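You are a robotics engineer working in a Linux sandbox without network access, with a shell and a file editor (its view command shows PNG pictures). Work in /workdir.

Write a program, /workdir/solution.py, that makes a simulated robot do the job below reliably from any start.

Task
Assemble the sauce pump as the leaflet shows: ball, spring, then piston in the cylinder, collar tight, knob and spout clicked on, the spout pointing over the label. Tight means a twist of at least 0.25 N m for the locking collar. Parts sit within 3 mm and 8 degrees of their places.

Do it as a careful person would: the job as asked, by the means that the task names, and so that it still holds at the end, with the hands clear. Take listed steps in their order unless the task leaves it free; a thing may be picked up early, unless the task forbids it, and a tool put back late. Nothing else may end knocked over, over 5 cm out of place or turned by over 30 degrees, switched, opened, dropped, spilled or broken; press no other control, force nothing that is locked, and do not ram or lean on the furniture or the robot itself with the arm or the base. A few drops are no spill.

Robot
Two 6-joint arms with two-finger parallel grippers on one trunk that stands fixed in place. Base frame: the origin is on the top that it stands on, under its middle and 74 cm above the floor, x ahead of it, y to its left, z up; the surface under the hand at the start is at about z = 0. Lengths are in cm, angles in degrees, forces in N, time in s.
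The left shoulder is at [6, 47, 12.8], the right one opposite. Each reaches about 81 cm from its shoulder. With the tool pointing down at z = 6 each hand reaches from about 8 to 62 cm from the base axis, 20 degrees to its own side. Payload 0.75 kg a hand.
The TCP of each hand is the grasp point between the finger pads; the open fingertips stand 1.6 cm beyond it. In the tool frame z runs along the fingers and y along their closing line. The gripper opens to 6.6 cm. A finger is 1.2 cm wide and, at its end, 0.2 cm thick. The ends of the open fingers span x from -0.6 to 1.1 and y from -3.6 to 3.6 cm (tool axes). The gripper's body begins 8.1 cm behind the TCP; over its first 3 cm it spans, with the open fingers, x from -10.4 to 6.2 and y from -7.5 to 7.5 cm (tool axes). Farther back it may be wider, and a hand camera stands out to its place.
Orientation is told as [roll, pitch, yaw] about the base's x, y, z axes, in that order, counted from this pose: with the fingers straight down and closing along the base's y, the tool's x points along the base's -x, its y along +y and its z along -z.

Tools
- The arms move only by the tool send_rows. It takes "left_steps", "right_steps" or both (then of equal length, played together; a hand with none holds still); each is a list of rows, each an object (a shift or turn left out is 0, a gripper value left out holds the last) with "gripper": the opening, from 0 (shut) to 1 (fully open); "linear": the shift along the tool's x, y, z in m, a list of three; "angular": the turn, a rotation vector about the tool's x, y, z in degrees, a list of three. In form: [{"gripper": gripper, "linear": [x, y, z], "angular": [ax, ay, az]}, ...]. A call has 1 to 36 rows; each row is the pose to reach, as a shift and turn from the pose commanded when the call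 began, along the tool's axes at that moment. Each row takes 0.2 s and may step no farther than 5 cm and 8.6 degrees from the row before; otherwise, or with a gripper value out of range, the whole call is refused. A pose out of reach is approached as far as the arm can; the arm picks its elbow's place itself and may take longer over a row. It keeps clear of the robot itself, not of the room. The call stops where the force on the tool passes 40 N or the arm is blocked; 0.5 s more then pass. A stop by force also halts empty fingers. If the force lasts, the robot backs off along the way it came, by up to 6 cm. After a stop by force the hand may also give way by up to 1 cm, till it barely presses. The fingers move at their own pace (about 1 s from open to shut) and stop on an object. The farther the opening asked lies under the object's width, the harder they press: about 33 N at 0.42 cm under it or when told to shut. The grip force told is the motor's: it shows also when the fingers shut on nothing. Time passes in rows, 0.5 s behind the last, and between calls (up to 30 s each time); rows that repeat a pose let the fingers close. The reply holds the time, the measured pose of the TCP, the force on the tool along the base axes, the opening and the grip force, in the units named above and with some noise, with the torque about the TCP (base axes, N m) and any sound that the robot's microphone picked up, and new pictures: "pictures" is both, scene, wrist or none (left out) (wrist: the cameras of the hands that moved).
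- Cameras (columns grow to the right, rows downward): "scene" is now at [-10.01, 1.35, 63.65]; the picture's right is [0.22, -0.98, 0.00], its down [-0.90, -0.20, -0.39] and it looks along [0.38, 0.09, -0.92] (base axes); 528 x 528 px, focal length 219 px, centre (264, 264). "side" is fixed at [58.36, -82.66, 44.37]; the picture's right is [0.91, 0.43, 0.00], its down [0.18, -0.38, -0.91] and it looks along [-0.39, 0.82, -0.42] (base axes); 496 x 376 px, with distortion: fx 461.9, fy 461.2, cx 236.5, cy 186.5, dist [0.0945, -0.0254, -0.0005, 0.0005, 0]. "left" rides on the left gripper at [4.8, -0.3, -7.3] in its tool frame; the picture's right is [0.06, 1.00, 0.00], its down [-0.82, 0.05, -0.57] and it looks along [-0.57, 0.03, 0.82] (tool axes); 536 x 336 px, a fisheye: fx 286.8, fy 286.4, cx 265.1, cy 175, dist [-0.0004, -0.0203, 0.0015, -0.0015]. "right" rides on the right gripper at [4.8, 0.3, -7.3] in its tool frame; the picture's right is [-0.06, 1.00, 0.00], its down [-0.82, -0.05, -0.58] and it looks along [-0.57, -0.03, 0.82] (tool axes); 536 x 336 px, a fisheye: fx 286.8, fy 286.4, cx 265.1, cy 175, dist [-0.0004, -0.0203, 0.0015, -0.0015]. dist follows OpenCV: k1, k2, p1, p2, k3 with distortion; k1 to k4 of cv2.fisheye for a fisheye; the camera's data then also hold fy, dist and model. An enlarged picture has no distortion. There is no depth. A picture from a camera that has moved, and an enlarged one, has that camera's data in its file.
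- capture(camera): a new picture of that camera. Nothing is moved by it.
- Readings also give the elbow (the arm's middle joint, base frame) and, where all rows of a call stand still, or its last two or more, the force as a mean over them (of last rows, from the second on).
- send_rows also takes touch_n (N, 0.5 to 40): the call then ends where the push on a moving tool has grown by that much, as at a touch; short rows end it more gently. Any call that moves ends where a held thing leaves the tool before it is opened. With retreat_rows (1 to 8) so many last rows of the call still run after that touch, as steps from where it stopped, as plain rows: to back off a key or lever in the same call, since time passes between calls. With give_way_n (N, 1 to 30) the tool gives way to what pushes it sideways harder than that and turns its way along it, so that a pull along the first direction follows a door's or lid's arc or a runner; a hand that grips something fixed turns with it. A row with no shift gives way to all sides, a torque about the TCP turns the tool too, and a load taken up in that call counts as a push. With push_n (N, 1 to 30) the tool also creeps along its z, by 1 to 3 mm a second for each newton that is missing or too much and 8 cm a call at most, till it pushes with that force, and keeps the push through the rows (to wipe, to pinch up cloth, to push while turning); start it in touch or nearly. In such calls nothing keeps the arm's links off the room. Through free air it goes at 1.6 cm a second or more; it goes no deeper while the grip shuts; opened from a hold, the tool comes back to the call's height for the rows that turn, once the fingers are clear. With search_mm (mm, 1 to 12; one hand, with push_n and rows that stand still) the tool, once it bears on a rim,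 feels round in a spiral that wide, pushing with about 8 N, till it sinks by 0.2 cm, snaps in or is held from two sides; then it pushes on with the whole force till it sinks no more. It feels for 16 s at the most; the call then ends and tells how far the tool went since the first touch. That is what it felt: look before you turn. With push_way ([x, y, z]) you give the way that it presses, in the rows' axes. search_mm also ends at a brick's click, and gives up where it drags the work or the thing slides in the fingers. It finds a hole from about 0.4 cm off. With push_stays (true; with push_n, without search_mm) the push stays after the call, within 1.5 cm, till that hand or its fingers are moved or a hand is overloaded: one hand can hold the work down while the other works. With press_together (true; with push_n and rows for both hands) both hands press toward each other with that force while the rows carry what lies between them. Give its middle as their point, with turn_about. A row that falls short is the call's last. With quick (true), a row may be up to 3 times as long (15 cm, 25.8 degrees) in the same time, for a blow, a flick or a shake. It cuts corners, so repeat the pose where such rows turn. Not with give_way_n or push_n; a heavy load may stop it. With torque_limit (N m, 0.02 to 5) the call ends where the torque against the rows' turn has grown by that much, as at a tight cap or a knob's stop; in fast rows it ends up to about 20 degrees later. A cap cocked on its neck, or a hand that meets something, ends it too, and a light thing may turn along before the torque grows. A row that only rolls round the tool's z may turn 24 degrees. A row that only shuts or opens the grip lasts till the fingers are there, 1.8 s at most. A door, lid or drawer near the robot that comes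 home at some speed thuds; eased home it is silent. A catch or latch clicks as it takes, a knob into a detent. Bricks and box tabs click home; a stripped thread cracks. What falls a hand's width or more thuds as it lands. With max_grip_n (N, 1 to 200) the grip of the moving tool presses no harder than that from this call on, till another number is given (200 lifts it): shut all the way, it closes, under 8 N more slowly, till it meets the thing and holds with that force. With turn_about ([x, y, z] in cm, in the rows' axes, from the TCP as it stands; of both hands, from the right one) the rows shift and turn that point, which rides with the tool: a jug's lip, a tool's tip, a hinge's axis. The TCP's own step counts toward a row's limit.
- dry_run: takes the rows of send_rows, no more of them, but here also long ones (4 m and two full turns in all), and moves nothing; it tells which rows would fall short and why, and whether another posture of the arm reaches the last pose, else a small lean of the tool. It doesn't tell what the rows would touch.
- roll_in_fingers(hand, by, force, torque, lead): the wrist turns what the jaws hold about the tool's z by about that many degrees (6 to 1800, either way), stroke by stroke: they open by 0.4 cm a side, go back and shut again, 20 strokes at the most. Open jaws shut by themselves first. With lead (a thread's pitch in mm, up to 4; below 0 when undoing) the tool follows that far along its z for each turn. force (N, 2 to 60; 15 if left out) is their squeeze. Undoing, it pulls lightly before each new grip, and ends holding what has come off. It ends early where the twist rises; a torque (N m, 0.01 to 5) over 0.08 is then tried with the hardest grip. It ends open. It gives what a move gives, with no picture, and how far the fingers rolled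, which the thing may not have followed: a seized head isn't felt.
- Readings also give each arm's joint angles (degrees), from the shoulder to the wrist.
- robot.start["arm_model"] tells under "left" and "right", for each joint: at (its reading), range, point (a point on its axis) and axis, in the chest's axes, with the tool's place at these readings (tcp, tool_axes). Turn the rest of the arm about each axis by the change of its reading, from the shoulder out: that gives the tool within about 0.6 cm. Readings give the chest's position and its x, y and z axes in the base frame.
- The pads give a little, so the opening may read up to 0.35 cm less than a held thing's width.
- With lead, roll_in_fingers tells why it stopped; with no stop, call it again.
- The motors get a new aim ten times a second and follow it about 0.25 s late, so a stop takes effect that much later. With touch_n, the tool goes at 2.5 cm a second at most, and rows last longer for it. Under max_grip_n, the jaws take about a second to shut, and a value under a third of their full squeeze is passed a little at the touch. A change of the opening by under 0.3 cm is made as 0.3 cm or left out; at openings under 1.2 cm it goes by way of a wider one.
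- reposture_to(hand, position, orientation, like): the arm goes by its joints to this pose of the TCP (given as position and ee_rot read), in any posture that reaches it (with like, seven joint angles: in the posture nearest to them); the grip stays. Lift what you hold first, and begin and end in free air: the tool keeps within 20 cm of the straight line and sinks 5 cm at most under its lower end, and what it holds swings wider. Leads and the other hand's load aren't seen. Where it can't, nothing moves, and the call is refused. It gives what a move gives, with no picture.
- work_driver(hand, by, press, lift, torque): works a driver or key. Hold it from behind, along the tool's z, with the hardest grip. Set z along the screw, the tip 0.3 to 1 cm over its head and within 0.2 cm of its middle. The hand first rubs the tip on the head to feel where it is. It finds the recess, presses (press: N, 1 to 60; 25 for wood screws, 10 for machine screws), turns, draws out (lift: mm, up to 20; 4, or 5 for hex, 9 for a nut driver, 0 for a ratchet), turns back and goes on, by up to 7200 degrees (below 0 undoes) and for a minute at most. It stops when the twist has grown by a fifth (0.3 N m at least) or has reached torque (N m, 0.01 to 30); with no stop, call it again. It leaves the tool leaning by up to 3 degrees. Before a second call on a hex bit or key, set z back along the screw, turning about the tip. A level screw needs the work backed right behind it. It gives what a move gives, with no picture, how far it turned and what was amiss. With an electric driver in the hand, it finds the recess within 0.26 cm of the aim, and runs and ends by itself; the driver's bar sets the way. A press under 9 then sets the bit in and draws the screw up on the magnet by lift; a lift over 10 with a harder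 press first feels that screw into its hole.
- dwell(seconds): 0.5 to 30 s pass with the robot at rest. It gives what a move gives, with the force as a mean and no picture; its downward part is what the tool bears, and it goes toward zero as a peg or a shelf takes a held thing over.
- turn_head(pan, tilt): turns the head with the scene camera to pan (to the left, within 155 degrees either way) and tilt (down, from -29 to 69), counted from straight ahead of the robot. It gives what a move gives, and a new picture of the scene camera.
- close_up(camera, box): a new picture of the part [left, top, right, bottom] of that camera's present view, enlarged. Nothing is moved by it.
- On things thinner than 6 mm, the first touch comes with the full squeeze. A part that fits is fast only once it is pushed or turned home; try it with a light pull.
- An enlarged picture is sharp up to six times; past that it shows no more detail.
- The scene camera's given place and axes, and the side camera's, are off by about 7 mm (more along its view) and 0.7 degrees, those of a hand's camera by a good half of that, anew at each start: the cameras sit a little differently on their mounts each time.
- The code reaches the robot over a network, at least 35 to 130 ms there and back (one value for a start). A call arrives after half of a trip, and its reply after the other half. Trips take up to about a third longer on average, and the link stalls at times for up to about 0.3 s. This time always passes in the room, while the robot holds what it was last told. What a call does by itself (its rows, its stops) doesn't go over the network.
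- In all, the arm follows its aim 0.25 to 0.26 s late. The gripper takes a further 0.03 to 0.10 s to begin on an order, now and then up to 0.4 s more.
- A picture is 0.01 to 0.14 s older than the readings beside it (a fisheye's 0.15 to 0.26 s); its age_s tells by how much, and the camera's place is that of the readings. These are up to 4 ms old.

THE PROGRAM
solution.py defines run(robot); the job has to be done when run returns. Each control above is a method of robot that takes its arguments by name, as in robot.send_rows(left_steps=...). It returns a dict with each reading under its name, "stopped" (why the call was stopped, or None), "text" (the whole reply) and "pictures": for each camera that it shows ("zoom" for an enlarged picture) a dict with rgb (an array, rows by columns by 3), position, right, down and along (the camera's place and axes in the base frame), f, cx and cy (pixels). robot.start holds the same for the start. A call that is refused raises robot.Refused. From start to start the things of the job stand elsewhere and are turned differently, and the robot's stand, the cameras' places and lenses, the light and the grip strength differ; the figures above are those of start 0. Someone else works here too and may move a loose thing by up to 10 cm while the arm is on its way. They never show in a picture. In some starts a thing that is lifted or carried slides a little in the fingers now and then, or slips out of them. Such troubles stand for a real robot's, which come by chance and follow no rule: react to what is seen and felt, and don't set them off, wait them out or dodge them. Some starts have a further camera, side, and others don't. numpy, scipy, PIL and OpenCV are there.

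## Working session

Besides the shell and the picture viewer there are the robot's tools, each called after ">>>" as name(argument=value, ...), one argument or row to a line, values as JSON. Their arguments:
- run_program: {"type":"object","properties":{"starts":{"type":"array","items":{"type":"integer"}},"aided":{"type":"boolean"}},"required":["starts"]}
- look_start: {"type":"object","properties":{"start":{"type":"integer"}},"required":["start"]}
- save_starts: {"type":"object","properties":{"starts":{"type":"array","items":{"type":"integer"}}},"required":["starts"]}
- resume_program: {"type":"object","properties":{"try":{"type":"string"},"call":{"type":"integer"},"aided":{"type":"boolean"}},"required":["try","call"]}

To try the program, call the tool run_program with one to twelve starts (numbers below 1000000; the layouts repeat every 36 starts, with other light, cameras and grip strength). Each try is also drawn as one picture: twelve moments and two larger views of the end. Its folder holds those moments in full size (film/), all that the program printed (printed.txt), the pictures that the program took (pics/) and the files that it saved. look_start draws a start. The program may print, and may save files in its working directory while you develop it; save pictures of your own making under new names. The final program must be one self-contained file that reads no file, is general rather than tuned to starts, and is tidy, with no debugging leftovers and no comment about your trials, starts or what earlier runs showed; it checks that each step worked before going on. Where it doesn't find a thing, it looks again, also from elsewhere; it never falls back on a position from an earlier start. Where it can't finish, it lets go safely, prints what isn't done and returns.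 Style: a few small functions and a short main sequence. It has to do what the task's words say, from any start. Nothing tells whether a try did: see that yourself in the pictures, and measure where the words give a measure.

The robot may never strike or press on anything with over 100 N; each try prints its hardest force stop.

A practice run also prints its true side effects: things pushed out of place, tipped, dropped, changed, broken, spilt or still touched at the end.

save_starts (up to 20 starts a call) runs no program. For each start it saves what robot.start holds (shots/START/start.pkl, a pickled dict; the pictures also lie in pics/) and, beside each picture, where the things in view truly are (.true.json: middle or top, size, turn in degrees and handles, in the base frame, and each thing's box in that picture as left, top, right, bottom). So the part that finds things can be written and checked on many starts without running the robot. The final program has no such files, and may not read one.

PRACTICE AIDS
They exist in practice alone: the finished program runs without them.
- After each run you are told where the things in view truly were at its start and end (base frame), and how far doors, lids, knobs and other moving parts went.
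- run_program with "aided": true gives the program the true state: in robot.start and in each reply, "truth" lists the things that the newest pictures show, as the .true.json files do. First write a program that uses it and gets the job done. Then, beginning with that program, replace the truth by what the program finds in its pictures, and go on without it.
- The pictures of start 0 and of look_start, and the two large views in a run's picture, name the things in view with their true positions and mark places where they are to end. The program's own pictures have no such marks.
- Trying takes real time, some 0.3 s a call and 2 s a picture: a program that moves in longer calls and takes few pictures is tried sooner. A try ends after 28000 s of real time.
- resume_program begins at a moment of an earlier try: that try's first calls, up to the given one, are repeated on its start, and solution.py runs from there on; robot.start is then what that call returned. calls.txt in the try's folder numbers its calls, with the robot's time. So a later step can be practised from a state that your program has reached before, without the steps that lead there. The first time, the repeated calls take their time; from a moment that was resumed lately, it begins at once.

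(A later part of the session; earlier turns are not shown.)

```bash
cd /workdir; cat src/00_head.py src/30_arm.py
```

```text
"""Assemble the sauce pump: jar, lid, cylinder, ball, spring, piston, collar, knob, spout.

Every part has an edge model that is fitted to the pictures of the head and hand cameras.  The fit tells
where the part is, where the hand truly is and how the part sits in the fingers.  Lengths are in cm.
"""
import itertools

import cv2
import numpy as np
from scipy.linalg import block_diag
from scipy.spatial import ConvexHull, cKDTree
from scipy.spatial.transform import Rotation

# ---------------------------------------------------------------- frames

UP = np.array([0.0, 0.0, 1.0])
AXES = np.vstack([np.eye(3), -np.eye(3)])
TOOL_DOWN = np.diag([-1.0, 1.0, -1.0])


def unit(v):
    v = np.asarray(v, float)
    return v / (np.linalg.norm(v, axis=-1, keepdims=True) + 1e-12)


def turn(x=0.0, y=0.0, z=0.0):
    """Rotation matrix of a rotation vector in degrees."""
    return Rotation.from_rotvec([x, y, z], degrees=True).as_matrix()


def turn_of(R):
    return Rotation.from_matrix(R).as_rotvec(degrees=True)


def about(axis, degrees):
    """Poses turned about one of the three axes, one for each angle."""
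    a, (i, j) = np.radians(degrees), ((axis + 1) % 3, (axis + 2) % 3)
    T = np.tile(np.eye(4), (*np.shape(a), 1, 1))
    T[..., i, i], T[..., i, j], T[..., j, i], T[..., j, j] = np.cos(a), -np.sin(a), np.sin(a), np.cos(a)
    return T


def frame(p=(0, 0, 0), R=None):
    T = np.eye(4)
    T[:3, 3] = p
    if R is not None:
        T[:3, :3] = R
    return T


def inv(T):
    return frame(-T[:3, :3].T @ T[:3, 3], T[:3, :3].T)


def apply(T, P):
    return np.asarray(P, float) @ T[:3, :3].T + T[:3, 3]


def nudged(T, d):
    """T shifted by d[:3] and turned about its own origin by d[3:] (base axes, degrees)."""
    return frame(T[:3, 3] + d[:3], turn(*d[3:]) @ T[:3, :3])


def offset(A, B):
    """The nudge that takes A to B."""
    return np.r_[B[:3, 3] - A[:3, 3], turn_of(B[:3, :3] @ A[:3, :3].T)]


def between(A, B, shift, degrees):
    """Poses from A on to B, in steps no longer than these."""
    d = offset(A, B)
    count = int(max(np.linalg.norm(d[:3]) / shift, np.linalg.norm(d[3:]) / degrees)) + 1
    return np.array([nudged(A, d * (k + 1) / count) for k in range(count)])


def raised(T, dz):
    return frame(dz * UP) @ T


def yaw_of(T):
    return np.degrees(np.arctan2(T[1, 0], T[0, 0]))


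def angle(a, b):
    return np.degrees(np.arccos(np.clip(unit(a) @ unit(b), -1, 1)))


def wrap(a, period=360):
    return (a + period / 2) % period - period / 2


# ---------------------------------------------------------------- the arms


class Trouble(Exception):
    """A step did not go as planned."""


def camera_pose(picture):
    u, _, vt = np.linalg.svd(np.column_stack([picture["right"], picture["down"], picture["along"]]))
    return frame(picture["position"], u @ vt)


def balls(xs, ys, zs, radius):
    return np.array([(*p, radius) for p in itertools.product(xs, ys, zs)])


BULK = np.vstack([balls((-1.5, 1.5), np.linspace(-6, 6, 7), [-9.6], 1.7), balls([4.8], [0], (-7.6, -9.5), 1.6),
                  balls((-8.2, -5.2), (-1.2, 1.2), (-10.4, -13.5), 2.4), balls([0], [0], (-12, -16, -20), 4)])


def carried(T, P):
    """The points P as carried by each of the poses T."""
    return P[:, :3] @ T[:, :3, :3].transpose(0, 2, 1) + T[:, None, :3, 3]


def hand_balls(opening):
    """Balls (x, y, z, radius) that fill out the hand, in the tool's frame."""
    one = np.vstack([balls(np.linspace(a + r, b - r, n), [opening / 2 + r], [z], r) for z, a, b, r, n in (
        (1.5, -0.3, 0.7, 0.1, 3), (0.8, -0.6, 1.1, 0.25, 3), (0, -0.9, 1.4, 0.45, 3), (-1.2, -1.4, 2, 0.75, 3),
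        (-2.8, -2, 2.6, 1.15, 3), (-4.6, -2.6, 2.6, 1.3, 3), (-6.6, -2.8, 2.8, 1.6, 2))])
    return np.vstack([one, one * [1, -1, 1, 1], BULK])


class Arm:
    """One arm.  Joints: waist, upper arm from the vertical, elbow, and the wrist's roll, pitch and roll.

    The true hand lies off the read one.  `error` holds what the pictures have taught about that: the joints'
    offsets, their sag under gravity, a shift of the shoulder, and offsets that only hold near the present posture.
    """
    SLACK = np.array([0.15, 1.3, 0.5, 0.2, 0.0, 0.15])
    LOCAL = np.array([0.15, 0.25, 0.3, 0.6, 0.6, 0.5])

    def __init__(self, robot, name):
        self.robot, self.name, self.side = robot, name, 1 if name == "left" else -1
        model = robot.start["arm_model"][name]
        corners = np.array([model["point"][i] for i in (1, 3, 5)] + [model["tcp"]])
        self.shoulder, self.links = corners[0] + robot.start["chest position"], np.linalg.norm(np.diff(corners, axis=0), axis=1)
        self.limits = np.array([sorted((-75 * self.side, 70 * self.side)), (-70, 79), (14, 158), (-125, 125), (18, 123), (-171, 171)])
        self.error, self.cover = np.zeros(19), np.diag(np.r_[1, 1, 1, 2.5, 2.5, 2.5, 0.7, 0.7, 0.7, 0.7, 1.3, 1.3, 0.6, self.LOCAL] ** 2)
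        self.hand, self.load, self.way, self.q = Body("hand", [], np.eye(4), step=0.15), None, np.zeros(6), None
        self.held_width, self.opening, self.ready = 0.0, 0.0, False
        self.note(robot.start)
        self.lens = robot.start["pictures"][name]
        self.mount, self.lens_shift = inv(self.read) @ camera_pose(self.lens), np.zeros(3)

    # Kinematics, for one pose or for many.

    def chain(self, q):
        """The poses of the elbow, the wrist and the tool."""
        q = np.moveaxis(q, -1, 0)
        elbow = frame(self.shoulder) @ about(2, q[0]) @ about(1, q[1]) @ frame(self.links[0] * UP)
        wrist = elbow @ about(1, q[2]) @ frame(self.links[1] * UP)
        return elbow, wrist, wrist @ about(2, q[3]) @ about(1, q[4]) @ about(2, q[5]) @ frame(self.links[2] * UP)

    def joints(self, T):
        a, b, c = self.links
        x, y, z = np.moveaxis(T[..., :3, 3] - c * T[..., :3, 2] - self.shoulder, -1, 0)
        d = np.sqrt(x * x + y * y + z * z)
        waist, lift, bend = np.degrees([np.arctan2(y, x), np.arccos(z / d) - np.arccos(np.clip((d * d + a * a - b * b) / (2 * a * d), -1, 1)),
                                        np.arccos(np.clip((d * d - a * a - b * b) / (2 * a * b), -1, 1))])
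        R = about(1, -lift - bend) @ about(2, -waist) @ T
        wrist = np.degrees([np.arctan2(R[..., 1, 2], R[..., 0, 2]), np.arccos(np.clip(R[..., 2, 2], -1, 1)), np.arctan2(R[..., 2, 1], -R[..., 2, 0])])
        return np.stack([waist, lift, bend, *wrist], -1)

    def offsets(self, q, error):
        lift, fore, roll, pitch = np.radians([q[..., 1], q[..., 1] + q[..., 2], q[..., 3], q[..., 4]])
        weight = [0 * lift, np.sin(lift) + 0.6 * np.sin(fore), np.sin(fore), -np.sin(fore) * np.sin(roll) * np.sin(pitch),
                  np.sin(fore) * np.cos(roll) * np.cos(pitch) + np.cos(fore) * np.sin(pitch), 0 * lift]
        return error[:6] + error[13:] + np.stack(weight, -1) * np.r_[0, error[6:10], 0]

    def true(self, q, error=None):
        """Where the hand truly is at these readings."""
        error = self.error if error is None else error
        return frame(error[10:13]) @ self.chain(q + self.offsets(q, error))[2]

    def aim(self, T):
        """The readings at which the hand truly is at T."""
        q = self.joints(frame(-self.error[10:13]) @ T)
        return q - self.offsets(q - self.offsets(q, self.error), self.error)

    def strain(self, T):
        """How near T takes the joints to their limits; infinite where it is out of reach."""
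        q = self.aim(T)
        room = np.minimum(q - self.limits[:, 0], self.limits[:, 1] - q)
        return np.where(room.min(-1) > 0, np.sum(3 * np.exp(-np.abs(room) / [2, 5, 10, 25, 6, 25]), -1), np.inf)

    def room(self, T, things, opening=None, loaded=False, floor=0.0):
        """The least gap between the arm, with the hand at each of the poses T, and the table or the things."""
        filling = hand_balls(self.width if opening is None else opening)
        if loaded and self.load:
            P = apply(self.load.local, self.load.hull())
            filling = np.vstack([filling, np.c_[P, np.zeros(len(P))]])
        elbow, wrist = (link[:, None, :3, 3] for link in self.chain(self.joints(T))[:2])
        P = np.concatenate([carried(T, filling), elbow + np.linspace(0, 0.85, 6)[:, None] * (wrist - elbow)], 1).reshape(-1, 3)
        gap = np.min([P[:, 2] - floor] + [body.gap(P) for body in things if body is not self.load], 0)
        return (gap.reshape(len(T), -1) - np.r_[filling[:, 3], np.full(6, 4)]).min(1)

    def bulk(self):
        """The arm as something that stands in the way."""
        joints = apply(inv(self.hand.T), [self.shoulder] + [T[:3, 3] for T in self.chain(self.q)[:2]])
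        return Body("arm", [*fingers(self.width), PALM, Tube(joints, 4.5)], self.hand.T)

    # Learning from pictures.

    def slopes(self):
        T = self.true(self.q)
        return np.column_stack([offset(T, self.true(self.q, self.error + 0.01 * e)) / 0.01 for e in np.eye(len(self.error))])

    def doubt(self):
        J = self.slopes()
        return J @ self.cover @ J.T + spread(0.003, 0.003)

    def learn(self, cover):
        """Takes over the hand's fitted pose, which is known to within `cover`."""
        before = self.doubt()
        gain = self.cover @ self.slopes().T @ np.linalg.inv(before)
        self.cover = self.cover - gain @ (before - cover) @ gain.T
        for _ in range(3):
            self.error = self.error + gain @ offset(self.true(self.q), self.hand.T)
        self.hand.T = self.true(self.q)

    def wide(self):
        """The camera's whole field, to foresee what a picture would show."""
        return View(self.lens, self.hand, frame(self.lens_shift) @ self.mount)

    def view(self, P):
        """A new picture of the hand's camera that takes in the points P, enlarged as far as they allow."""
        wide = self.wide()
        uv = np.clip(wide.project(P), 0, wide.size)
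        half = max(np.ptp(uv, axis=0).max() / 2 + 5, 45)
        if 2 * half > 0.9 * wide.size.min():
            picture = self.robot.capture(camera=self.name)["pictures"][self.name]
        else:
            middle = np.clip((uv.min(0) + uv.max(0)) / 2, half, wide.size - half)
            picture = self.robot.close_up(camera=self.name, box=[int(v) for v in (*middle - half, *middle + half)])["pictures"]["zoom"]
        camera, R = camera_pose(picture), self.read[:3, :3]
        self.place(frame(camera[:3, 3] - R @ self.mount[:3, 3], R))
        return View(picture, self.hand, frame(self.lens_shift) @ inv(self.read) @ camera)

    # Moving.

    def place(self, read):
        q = self.joints(read)
        if self.q is not None:
            moved = np.abs(q - self.q)
            keep = np.r_[np.ones(13), np.exp(-(moved + 0.4 * moved[:5].max()) / 40)]
            self.error = keep * self.error
            self.cover = self.cover * np.outer(keep, keep) + np.diag(np.r_[np.zeros(13), self.LOCAL ** 2] * (1 - keep ** 2))
        self.read, self.q = read, q
        self.hand.T = self.true(q)

    def note(self, reply):
        R = Rotation.from_euler("xyz", reply[self.name + "_ee_rot"], degrees=True).as_matrix() @ TOOL_DOWN
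        self.reply, self.width, self.borne = reply, reply[self.name + "_width"], reply[self.name + "_ft_force"][2]
        self.hand.solids = fingers(self.width)
        self.place(frame(reply[self.name + "_position"], R))
        return reply

    def rows(self, rows, **options):
        try:
            return self.note(self.robot.send_rows(**{self.name + "_steps": rows}, **options))
        except self.robot.Refused as refusal:
            raise Trouble(f"the {self.name} arm refused to move: {refusal}") from None

    def send(self, path):
        """Sends the joints along `path`, adding the slack of each joint that turns back."""
        extra, steps = np.zeros(6), [np.eye(4)]
        for before, q in zip([self.q, *path], path):
            way = np.where(np.abs(q - before) > 0.06, np.sign(q - before), self.way)
            extra, self.way = extra + (way - self.way) * self.SLACK / 2, way
            steps += list(between(steps[-1], inv(self.read) @ self.chain(q + extra)[2], 4.8, 8.4))
        return self.rows([{"linear": (T[:3, 3] / 100).tolist(), "angular": turn_of(T[:3, :3]).tolist()} for T in steps[1:]])

    def follow(self, path):
        while len(path):
            stopped = self.send(path[:14])["stopped"]
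            if stopped:
                raise Trouble(f"the {self.name} arm was stopped: {stopped}")
            path = path[14:]

    def line(self, T):
        """The joints' path for a straight move of the hand."""
        path = self.aim(between(self.hand.T, T, 1.5, 4))
        if np.any(path < self.limits[:, 0] - 3) or np.any(path > self.limits[:, 1] + 3):
            raise Trouble(f"the {self.name} arm does not reach that far")
        return path

    def move(self, T, within=0.4, tries=3, tip=(0, 0, 0)):
        """Moves straight to T, and corrects till the point `tip` of the hand is that near its place."""
        for _ in range(tries):
            miss = apply(T, tip) - apply(self.hand.T, tip)
            if np.linalg.norm(miss * [1, 1, 0.5]) < within and np.linalg.norm(offset(self.hand.T, T)[3:]) < max(1.5, 3 * within):
                return
            self.follow(self.line(T))

    def swing(self, *corners):
        """The joints' path through the corners, in steps that one row may take."""
        path = []
        for a, b in zip(corners, corners[1:]):
            count = int(np.abs(b - a) @ [1.9, 1.9, 1.5, 0.9, 0.9, 0.7] / 6.5) + 1
            path += [a + (b - a) * (k + 1) / count for k in range(count) if np.any(a != b)]

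    def travel(self, T, things, within):
        """Goes to T by the joints, lifting the arm on the way as far as the things call for."""
        goal, lift = self.aim(T), np.array([0, -9.0, 0, 0, 0, 0])
        for up, down in sorted(itertools.product(range(6), repeat=2), key=lambda pair: sum(pair) + 0.5 * max(pair)):
            path = self.swing(self.q, self.q + up * lift, goal + down * lift, goal)
            poses = self.true(np.vstack([self.q, path]))
            room, places = self.room(poses, things, loaded=True), poses[:, :3, 3]
            need = np.minimum(*[room[end] + 0.3 * np.linalg.norm(places - places[end], axis=1) for end in (0, -1)])
            if np.all(room > np.minimum(need, 3) - 0.3) and path[:, 1].min() > self.limits[1, 0]:
                self.follow(path)
                return self.move(T, within)
        raise Trouble(f"the {self.name} arm finds no free way")

    def grip(self, opening, force=200):
        self.rows([{"gripper": float(np.clip(opening / 6.6, 0, 1))}], max_grip_n=force)
        return self.width

    def press(self, force, count=8, **options):
        """Pushes straight down, with some newtons more than `force`."""
        return self.rows([{"linear": [0, 0, 0]}] * count, push_n=force, push_way=(-self.hand.T[2, :3]).tolist(), **options)

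    def roll(self, by, step, ahead=0.0, **options):
        """Rolls the hand about its own axis, going `ahead` along it."""
        shares = np.linspace(0, 1, int(np.ceil(abs(by) / step)) + 1)[1:]
        return self.rows([{"linear": [0, 0, s * ahead / 100], "angular": [0, 0, s * by]} for s in shares], **options)
```

```bash
cd /workdir; cat src/40_look.py src/45_survey.py src/15_models.py
```

```text
# ---------------------------------------------------------------- looking with the hands

SIGHT = unit([-0.34, 0, 0.94])
FOUND = 0.35


def drum(radius, height):
    return Lathe([(0, 0), (radius, 0), (radius, height), (0, height)])


class Bench:
    """The robot, and what it knows of the things before it."""

    def __init__(self, robot):
        self.robot, self.arms, self.things, self.head = robot, [Arm(robot, name) for name in ("left", "right")], {}, None
        self.fixtures = [Body("post", [drum(6, 3), Tube([(0, 0, 0), (-12, 0, 45)], 3.5)], np.eye(4))]
        plate = Block([turn(z=a) @ [10.8, y, z] for a in range(0, 360, 90) for y in (-4.5, 4.5) for z in (0, 1.2)])
        self.fixtures += [Body("foot", [plate, drum(7.5, 15), box((-20, 0), (-6, 6), (0, 10))], frame(arm.shoulder * [1, 1, 0])) for arm in self.arms]
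        self.failures, self.rng = 0, np.random.default_rng(0)

    def __getitem__(self, name):
        if name not in self.things:
            raise Trouble(f"the {name} is not to be found")
        return self.things[name]

    def whim(self, count):
        """Costs by chance, so that a step that has failed is tried in another way."""
        return self.rng.uniform(0, 3 * self.failures, count)

    def partner(self, arm):
        return self.arms[arm is self.arms[0]]

    def around(self, *but):
        """All that stands in the way."""
        loads = [arm.load for arm in self.arms]
        return [body for body in (*self.things.values(), *self.fixtures) if body not in but and body not in loads]

    def pump(self):
        """The stand, and the parts that have been put into it."""
        return [body for body in self.things.values() if lineage(body)[-1].name == "stand"]

    def near(self, arm, bodies):
        """What may hide the bodies from the arm's camera."""
        P = np.vstack([body.corners() for body in bodies])
        return [arm.hand] + [body for body in (*self.things.values(), self.partner(arm).hand) if body.gap(P).min() < 10]

    def park(self, arm):
        rest = np.array([25.0 * arm.side, -10, 95, 0, 95, arm.q[5]])
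        if np.abs(arm.q - rest).max() > 5:
            arm.travel(arm.true(np.r_[rest[:5], np.clip(rest[5], -90, 90)]), self.around() + [self.partner(arm).bulk()], 3)

    def rest(self):
        for arm in self.arms:
            self.park(arm)

    def travel(self, arm, T, within=0.8):
        other = self.partner(arm)
        if other.side * other.q[0] < 15 and not other.load:
            self.park(other)
        arm.travel(T, self.around() + [other.bulk()] + [other.load] * bool(other.load), within)


def lineage(body):
    return [] if body is None else [body] + lineage(body.parent)


def look(bench, arm, *groups, margin=1.0):
    """Fits the hand and the groups of bodies to a new picture.  Nothing changes unless each group's first body is found."""
    bodies = [body for group in groups for body in group]
    others, wide = bench.near(arm, bodies), arm.wide()
    P = np.vstack([wide.trace(group[0], others)[0] for group in groups])
    if not len(P):
        return None
    view = arm.view(np.vstack([P + margin * way for way in AXES]))
    arm.hand.spread = arm.doubt()
    before = [(node, node.local) for node in free_nodes([view], bodies)]
    for group in groups:
        slide(view, group, others)
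    cover = fit([view], bodies, others)
    if all(group[0].match > FOUND and group[0].seen > 12 for group in groups):
        arm.learn(cover[:6, :6])
        return view
    for node, local in before:
        node.local = local
    return None


def look_at_fingers(arm):
    """Finds how the camera sits on the hand."""
    lens = Body("lens", [], np.eye(4), spread(0.3, 0.02))
    hand = Body("hand", arm.hand.solids, np.eye(4), step=0.15)
    view = View(arm.lens, lens, arm.mount)
    slide(view, [hand])
    fit([view], [hand], reach=0.3)
    if hand.match > FOUND:
        arm.lens_shift = lens.p


def postures(azimuths, tilts, leans=(0,)):
    """Turns of a hand that points down: about the vertical, about its closing line, and sideways."""
    a, t, s = np.array(list(itertools.product(azimuths, tilts, leans)), float).T
    return about(2, a) @ frame(R=TOOL_DOWN) @ about(1, t) @ about(0, s)


def slanted(*slants, azimuths=range(0, 360, 30)):
    """Directions at these angles from the vertical."""
    return np.array([turn(z=a) @ turn(y=s) @ UP for s in slants for a in (azimuths if s else (0,))])


def cheapest(cost, extra, bound=np.inf):
    """The index with the least `cost + extra(indices)` under `bound`, and that sum; `extra` is only asked where it matters."""
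    order, best = np.argsort(cost), (None, bound)
    for k in range(0, len(order), 40):
        some = order[k:k + 40]
        if not cost[some[0]] < best[1]:
            break
        total = cost[some] + extra(some)
        best = min(best, (some[total.argmin()], total.min()), key=lambda pair: pair[1])
    return best


def viewpoint(bench, arm, target, sides, distance):
    """The cost of seeing the point `target` with the hand's camera from one of the sides, and the hand's pose for it."""
    sides = np.array([side for side in sides if len(in_sight(target[None] + 9 * side, target + distance * side, bench.around()))]).reshape(-1, 3)
    turns = postures(range(0, 360, 15), range(-70, 41, 10), (-30, -15, 0, 15, 30))
    askew = 1 + turns[:, :3, :3] @ SIGHT @ sides.T
    i, j = np.nonzero(askew < 0.05)
    T = turns[i] @ frame(-arm.mount[:3, 3])
    T[:, :3, 3] += target + distance * sides[j]
    cost = arm.strain(T) + 60 * askew[i, j] + np.abs(arm.aim(T) - arm.q) @ [2, 2, 2, 1, 1, 1] / 100
    k, cost = cheapest(cost, lambda some: np.where(arm.room(T[some], bench.around(), loaded=True) > 3, 0, np.inf))
    return cost, None if k is None else T[k]


def approach(bench, arms, target, sides, distance=25):
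    """Takes the camera of one of the arms to where it sees the point `target`.  Returns that arm, or None."""
    (_, T), arm = min([(viewpoint(bench, arm, target, sides, distance), arm) for arm in arms], key=lambda pair: pair[0][0])
    if T is not None:
        bench.travel(arm, T)
        return arm
    return None


def lookout(bench, arm, T, hosts, ring):
    """A pose near T from which the camera, looking past the held part, best tells where the points `ring` of the hosts are."""
    shifts = np.array(list(itertools.product(*2 * [(-12, -8, -4.5, -2, 0, 2, 4.5, 8, 12)], (0, 3, 7))), float)
    poses = np.array([frame(shift) @ T for shift in shifts])
    fine = np.isfinite(arm.strain(poses)) & (arm.room(poses, bench.around(), loaded=True) > 1.2)
    cost = np.where(fine, 0.006 * np.linalg.norm(shifts, axis=1), np.inf)
    here, others, wide = arm.hand.T, bench.near(arm, hosts) + [arm.load], arm.wide()
    arm.hand.spread = spread(0.4, 1.0)
    free = free_nodes([wide], hosts)

    def doubt(k):
        arm.hand.T = poses[k]
        information = np.linalg.inv(arm.hand.spread)
        for host in hosts:
            uv, _, scale, J, _ = motion(wide, host, others, free, 0.5)
            J = (J[:, :6] / scale)[wide.within(uv, 12)]
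            information = information + J.T @ J / 0.25 ** 2
        moves = np.array([np.r_[way, np.radians(np.cross(p - arm.hand.p, way))] for p in ring for way in np.diag([1, 1, 0.4])])
        return np.sqrt(np.sum(moves @ np.linalg.inv(information) * moves) / len(ring))

    k = cheapest(cost, lambda some: np.array([doubt(k) if fine[k] else 0 for k in some]))[0]
    arm.hand.T = here
    return T if k is None else poses[k]


def get_bearings(bench, arm):
    """Teaches the arm where it truly is, by looks at the large things."""
    marks = [bench[name] for name in ("lid", "jar", "stand", "rack") if name in bench.things]
    count = 0
    for mark in sorted(marks, key=lambda mark: np.linalg.norm(mark.p - arm.shoulder)):
        if count < 3 and approach(bench, [arm], mark.middle, slanted(0, 20, 40 if count == 0 else 0)):
            count += bool(look(bench, arm, [mark], margin=3))
    if not count:
        raise Trouble(f"the {arm.name} hand's camera recognises nothing")


def find_label(bench):
    """Turns the stand's frame so that its label lies toward -y."""
    stand, matches = bench["stand"], {}
    for yaw in (0, 180):
        label = Body("label", MODELS["label"], frame(R=turn(z=yaw)), spread(0.05, 0.5), stand, 0.15)
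        sides = slanted(40, 55, azimuths=yaw_of(label.T) - 90 + np.arange(-45, 46, 15))
        arm = approach(bench, bench.arms, label.middle, sides, 26)
        view = arm and look(bench, arm, [stand], margin=2)
        if view:
            fit([view], [label], bench.near(arm, [label]), 0.3)
            matches[yaw] = label.match if label.seen > 60 else 0.42
            if label.match > 0.6 and label.seen > 60:
                break
    if all(abs(match - 0.42) < 0.05 for match in matches.values()):
        raise Trouble("the label is not to be seen")
    if matches.get(180, 0.42) > matches.get(0, 0.42):
        stand.T = stand.T @ about(2, 180)

# ---------------------------------------------------------------- surveying the table


def overview(bench):
    """The head camera's view of the table, put together from enlarged parts, and the robot's own parts in it."""
    bench.rest()
    if bench.head is None:
        picture = bench.robot.turn_head(pan=0, tilt=60)["pictures"]["scene"]
        bench.head, bench.tile = Body("head", [], camera_pose(picture)), len(picture["rgb"]) // 4
    tiles = [[bench.robot.close_up(camera="scene", box=[bench.tile * k for k in (c, r, c + 1, r + 1)])["pictures"]["zoom"]
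              for c in range(4)] for r in (1, 2)]
    picture = dict(tiles[0][0], rgb=np.vstack([np.hstack([tile["rgb"] for tile in row]) for row in tiles]))
    return Finder(View(picture, bench.head, np.eye(4)), bench.fixtures + [arm.bulk() for arm in bench.arms])


def locate(bench, finder, name, thorough):
    """The thing as the finder sees it: where it was last, else anywhere."""
    known = bench.things.get(name)
    last = known.T if known else bench["rack"].T @ frame(DIMPLE) if name == "ball" and "rack" in bench.things else None
    best = thing(name) if last is None else finder.rate(name, last, spread([0.4, 0.4, 0.04], [0.3, 0.3, 2]))
    if best.score > 0.8 * SURE:
        return best
    for tilt in (*LOOKS[name][1], None) if thorough and name in SMALL else LOOKS[name][1]:
        if best.score < SURE + 0.15 * (name == "spout"):
            found = finder.find(name, tilt, known.p[2] if known and known.parent else 0)
            best = found if found.score > best.score * (1.2 if tilt is None else 1) else best
    return best


def settle(bench, found):
    """Takes over where a thing was found.  A part of the pump takes the whole pump along."""
    known = bench.things.setdefault(found.name, found)
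    if known in bench.pump():
        shift = offset(known.T, found.T)
        yaw = wrap(yaw_of(found.T) - yaw_of(known.T), 360 if known.name == "lid" else 180)
        if np.hypot(*shift[:2]) > 1 or abs(yaw) > 4:
            bench["stand"].T = nudged(bench["stand"].T, [*shift[:2], 0, 0, 0, yaw])
    else:
        known.T, known.spread, known.score = found.T, ON_TABLE if found.spread[3, 3] < 1 else found.spread, found.score


def survey(bench):
    """Finds the pump and all loose things with the head camera.  What is not seen is taken to be where it was."""
    first, finder = bench.head is None, overview(bench)
    built = [body.name for body in bench.pump()]
    top = next((name for name in ("lid", "jar") if name in built), "stand")
    wanted = {top, *LOOKS.keys() - built} - {arm.load.name for arm in bench.arms if arm.load}
    for names, least in ((LARGE, SURE), (LARGE, LIKELY), (ROUND, SURE), (SMALL[::-1], LIKELY)):
        if first and names is ROUND and bench.things:
            finder = level_head(bench, finder)
        for name in filter(wanted.__contains__, names):
            found = locate(bench, finder, name, least == LIKELY)
            if found.score > least:
                wanted.remove(name)
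                settle(bench, found)
                for body in bench.pump() if name == top else [bench[name]]:
                    finder.explain(body)


def level_head(bench, finder):
    """Corrects the head camera's pose, so that the things found so far stand flat on the table."""
    things, bench.head.spread = list(bench.things.values()), spread(0.9, 0.7)
    for body in things:
        body.spread = spread([1, 1, 0.04], [0.2, 0.2, 2])
    fit([finder.view], things)
    for body in things:
        body.spread = ON_TABLE
    bench.head.spread = None
    return Finder(finder.view, finder.known)


def seek(bench, name):
    """Looks for a thing with the hands' cameras: behind what hides the table from the head, then all over it."""
    behind = [body.p * [1, 1, 0] + 10 * unit((body.p - bench.head.p) * [1, 1, 0]) for body in bench.around() if body.name in ("stand", "jar")]
    for site in behind + [np.array([x, y, 0.0]) for y in (-40, -15, 15, 40) for x in (18, 45)]:
        arm = approach(bench, [arm for arm in bench.arms if not arm.load], site, slanted(0, 15, 30), 30)
        if arm:
            view = arm.view(site + 20 * AXES)
            found = locate(bench, Finder(view, [*bench.around(), arm.hand]), name, False)
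            if found.score > SURE:
                return settle(bench, found)
    raise Trouble(f"the {name} is not to be found")


def examine(bench, name):
    """The thing.  If it is missing it is sought, and if it does not lie flat it is looked at closely."""
    if name not in bench.things:
        survey(bench)
    if name not in bench.things:
        seek(bench, name)
    part = bench[name]
    if part.parent is None and part.spread[3, 3] > 1:
        arm = approach(bench, bench.arms, part.middle, slanted(0, 15), 24)
        found = arm and locate(bench, Finder(arm.view(part.middle + 9 * AXES), [*bench.around(part), arm.hand]), name, True)
        if found and found.score > LIKELY:
            settle(bench, found)
        for slant in (35, 0) if arm else ():
            part.spread = spread([0.5, 0.5, 1], 8)
            if approach(bench, [arm], part.middle, slanted(slant), 18):
                look(bench, arm, [part], margin=2.5)
        part.spread = spread(0.3, 3)
    return part

# ---------------------------------------------------------------- the parts (origin at the foot, label toward -y)


def bent(corners, cut):
    """A path through the corners, with each bend rounded off."""
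    c, t = np.array(corners, float), np.linspace(0, 1, 9)[:, None]
    bends = [b + cut * ((1 - t) ** 2 * unit(a - b) + t ** 2 * unit(d - b)) for a, b, d in zip(c, c[1:], c[2:])]
    return np.vstack([c[:1], *bends, c[-1:]])


def box(xs, ys, zs, lines=()):
    return Block(list(itertools.product(xs, ys, zs)), lines)


def fingers(opening):
    """The fingers and their carriages, in the tool's frame."""
    c = np.array([[0.7, 0, 1.6], [0.7, 0.16, 1.6], [-0.3, 0, 1.6], [-0.3, 0.16, 1.6], [1.49, 2.01, -2.5], [-2.5, 0.6, -4.5],
                  [2.6, 0.3, -2.7], [2.0, 2.2, -2.7], [-2.5, 2.2, -4.5], [2.6, 0.6, -5.0], [2.6, 2.6, -5.0]]) + [0, opening / 2, 0]
    return [solid for side in (1, -1) for solid in (Block(c * [1, side, 1], [(1, 4), (0, 2), (2, 5)]),
                                                    box((-3, 2.2), side * (opening / 2 + np.array([0.4, 3.8])), (-8, -3.4)))]


PALM = Block([(x, y, z) for x, wide in ((-10.6, 3.6), (-3.2, 7.7), (3.2, 7.7), (6.4, 2)) for y in (-wide, wide) for z in (-8, -16)])
CORE = (3.35, 5.15)
NECK, PORT, DIMPLE = (0, 1.8), (0, -3.6), (0.5, 0, 2)
MODELS = {
    "stand": [Lathe([(0, 0), (2.05, 0), (2.05, 8.5), (1.9, 8.5), (1.75, 8.33), (1.75, 1.5), (0, 1.5)], core=CORE, rims=[2])],
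    "jar": [Lathe([(0, 0), (1.4, 0), (1.65, 0.43), (1.65, 8.6), (1.5, 8.6), (1.35, 8.45), (1.35, 0.3), (0, 0.3)], core=CORE, rims=[2, 3])],
    "lid": [Lathe([(0, 0), (1.1, 0), (1.3, 0.6), (1.85, 0.6), (1.85, 0.88), (0, 0.88)], core=CORE, rims=[4]),
            Lathe([(1.56, 0.88), (1.87, 0.88), (1.87, 3.0), (1.8, 3.1), (1.66, 3.1), (1.56, 3.0)], at=NECK, rims=[1, 5], plain=False),
            Lathe([(0.59, 0.88), (0.99, 0.88), (0.99, 1.9), (0.69, 1.9), (0.59, 1.8)], at=PORT, rims=[1, 4], plain=False)],
    "cylinder": [Lathe([(0, 0), (1.25, 0), (1.42, 0.15), (1.42, 9.62), (1.8, 9.62), (1.8, 10.8), (1.26, 10.8), (1.11, 10.64), (1.11, 1), (0, 1)],
                       rims=[2, 4, 5, 6, 7])],
    "piston": [Lathe([(0, 0), (0.9, 0), (1.05, 0.2), (1.05, 0.78), (1.05, 1.06), (1.05, 1.75), (0, 1.8)], rims=[2, 3, 4, 5]),
               Lathe([(0, 1.7), (0.49, 1.8), (0.49, 7.64), (0.38, 7.8), (0, 7.8)], rims=[2, 3], plain=False)],
    "spring": [Lathe([(0.83, 0.15), (0.96, 0.15), (0.96, 4.65), (0.83, 4.65)], rims=[1, 2, 3])],
    "collar": [Lathe([(2.0, 0), (2.5, 0), (2.5, 2.58), (2.31, 2.8), (0.56, 2.8), (0.56, 2.4), (2.0, 2.4)], rims=[1, 2, 3, 4])],
    "knob": [Lathe([(0, 0), (1.0, 0), (1.0, 1.3), (2.0, 1.3), (2.0, 2.3), (1.6, 2.7), (0, 2.7)], rims=[1, 3, 4, 5])],
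    "ball": [Ball(0.8)],
    "spout": [Lathe([(0, 0), (0.43, 0), (0.55, 0.14), (0.55, 1.2), (0.94, 1.2), (0.94, 2.76), (0.8, 2.9), (0, 2.9)], rims=[2, 4, 5]),
              Tube(bent([(0, 0, 2.9), (0, 0, 5.9), (0, -5.98, 5.9), (0, -6.16, 4.27)], 1.4), 0.53)],
    "label": [box((-3, 3), (-7.25, -7.2), (2.85, 6.85), [(0, 1), (1, 5), (5, 4), (4, 0)])],
    "leaflet": [Block([(x, y, z) for x in (-21, 21) for y, z in ((-9.65, 0.2), (4.4, 26.4), (9.65, 0))], [(0, 1), (1, 4), (4, 3), (3, 0)])],
    "rack": [box((16, 17.2), (-4.6, -3.8), (0, 6.6)), box((16, 17.2), (-3.8, -2.5), (0, 2.2)), box((-12.4, 21.3), (-1.1, 1.1), (0, 0.6)),
             box((-9.95, 18.85), (-2.5, 2.5), (0, 2.2), [(1, 3), (3, 7), (7, 5), (5, 1), (0, 2), (2, 6), (6, 4), (4, 0)])]
    + [Lathe([(r, 2.2), (r + 0.02, 2.2), (r + 0.02, 2.18)], at=(x, 0), rims=[0], plain=False) for x, r in ((-5.5, 1.46), (5.6, 1.09), (11.05, 1.11), (16.6, 0.6))],
}
```

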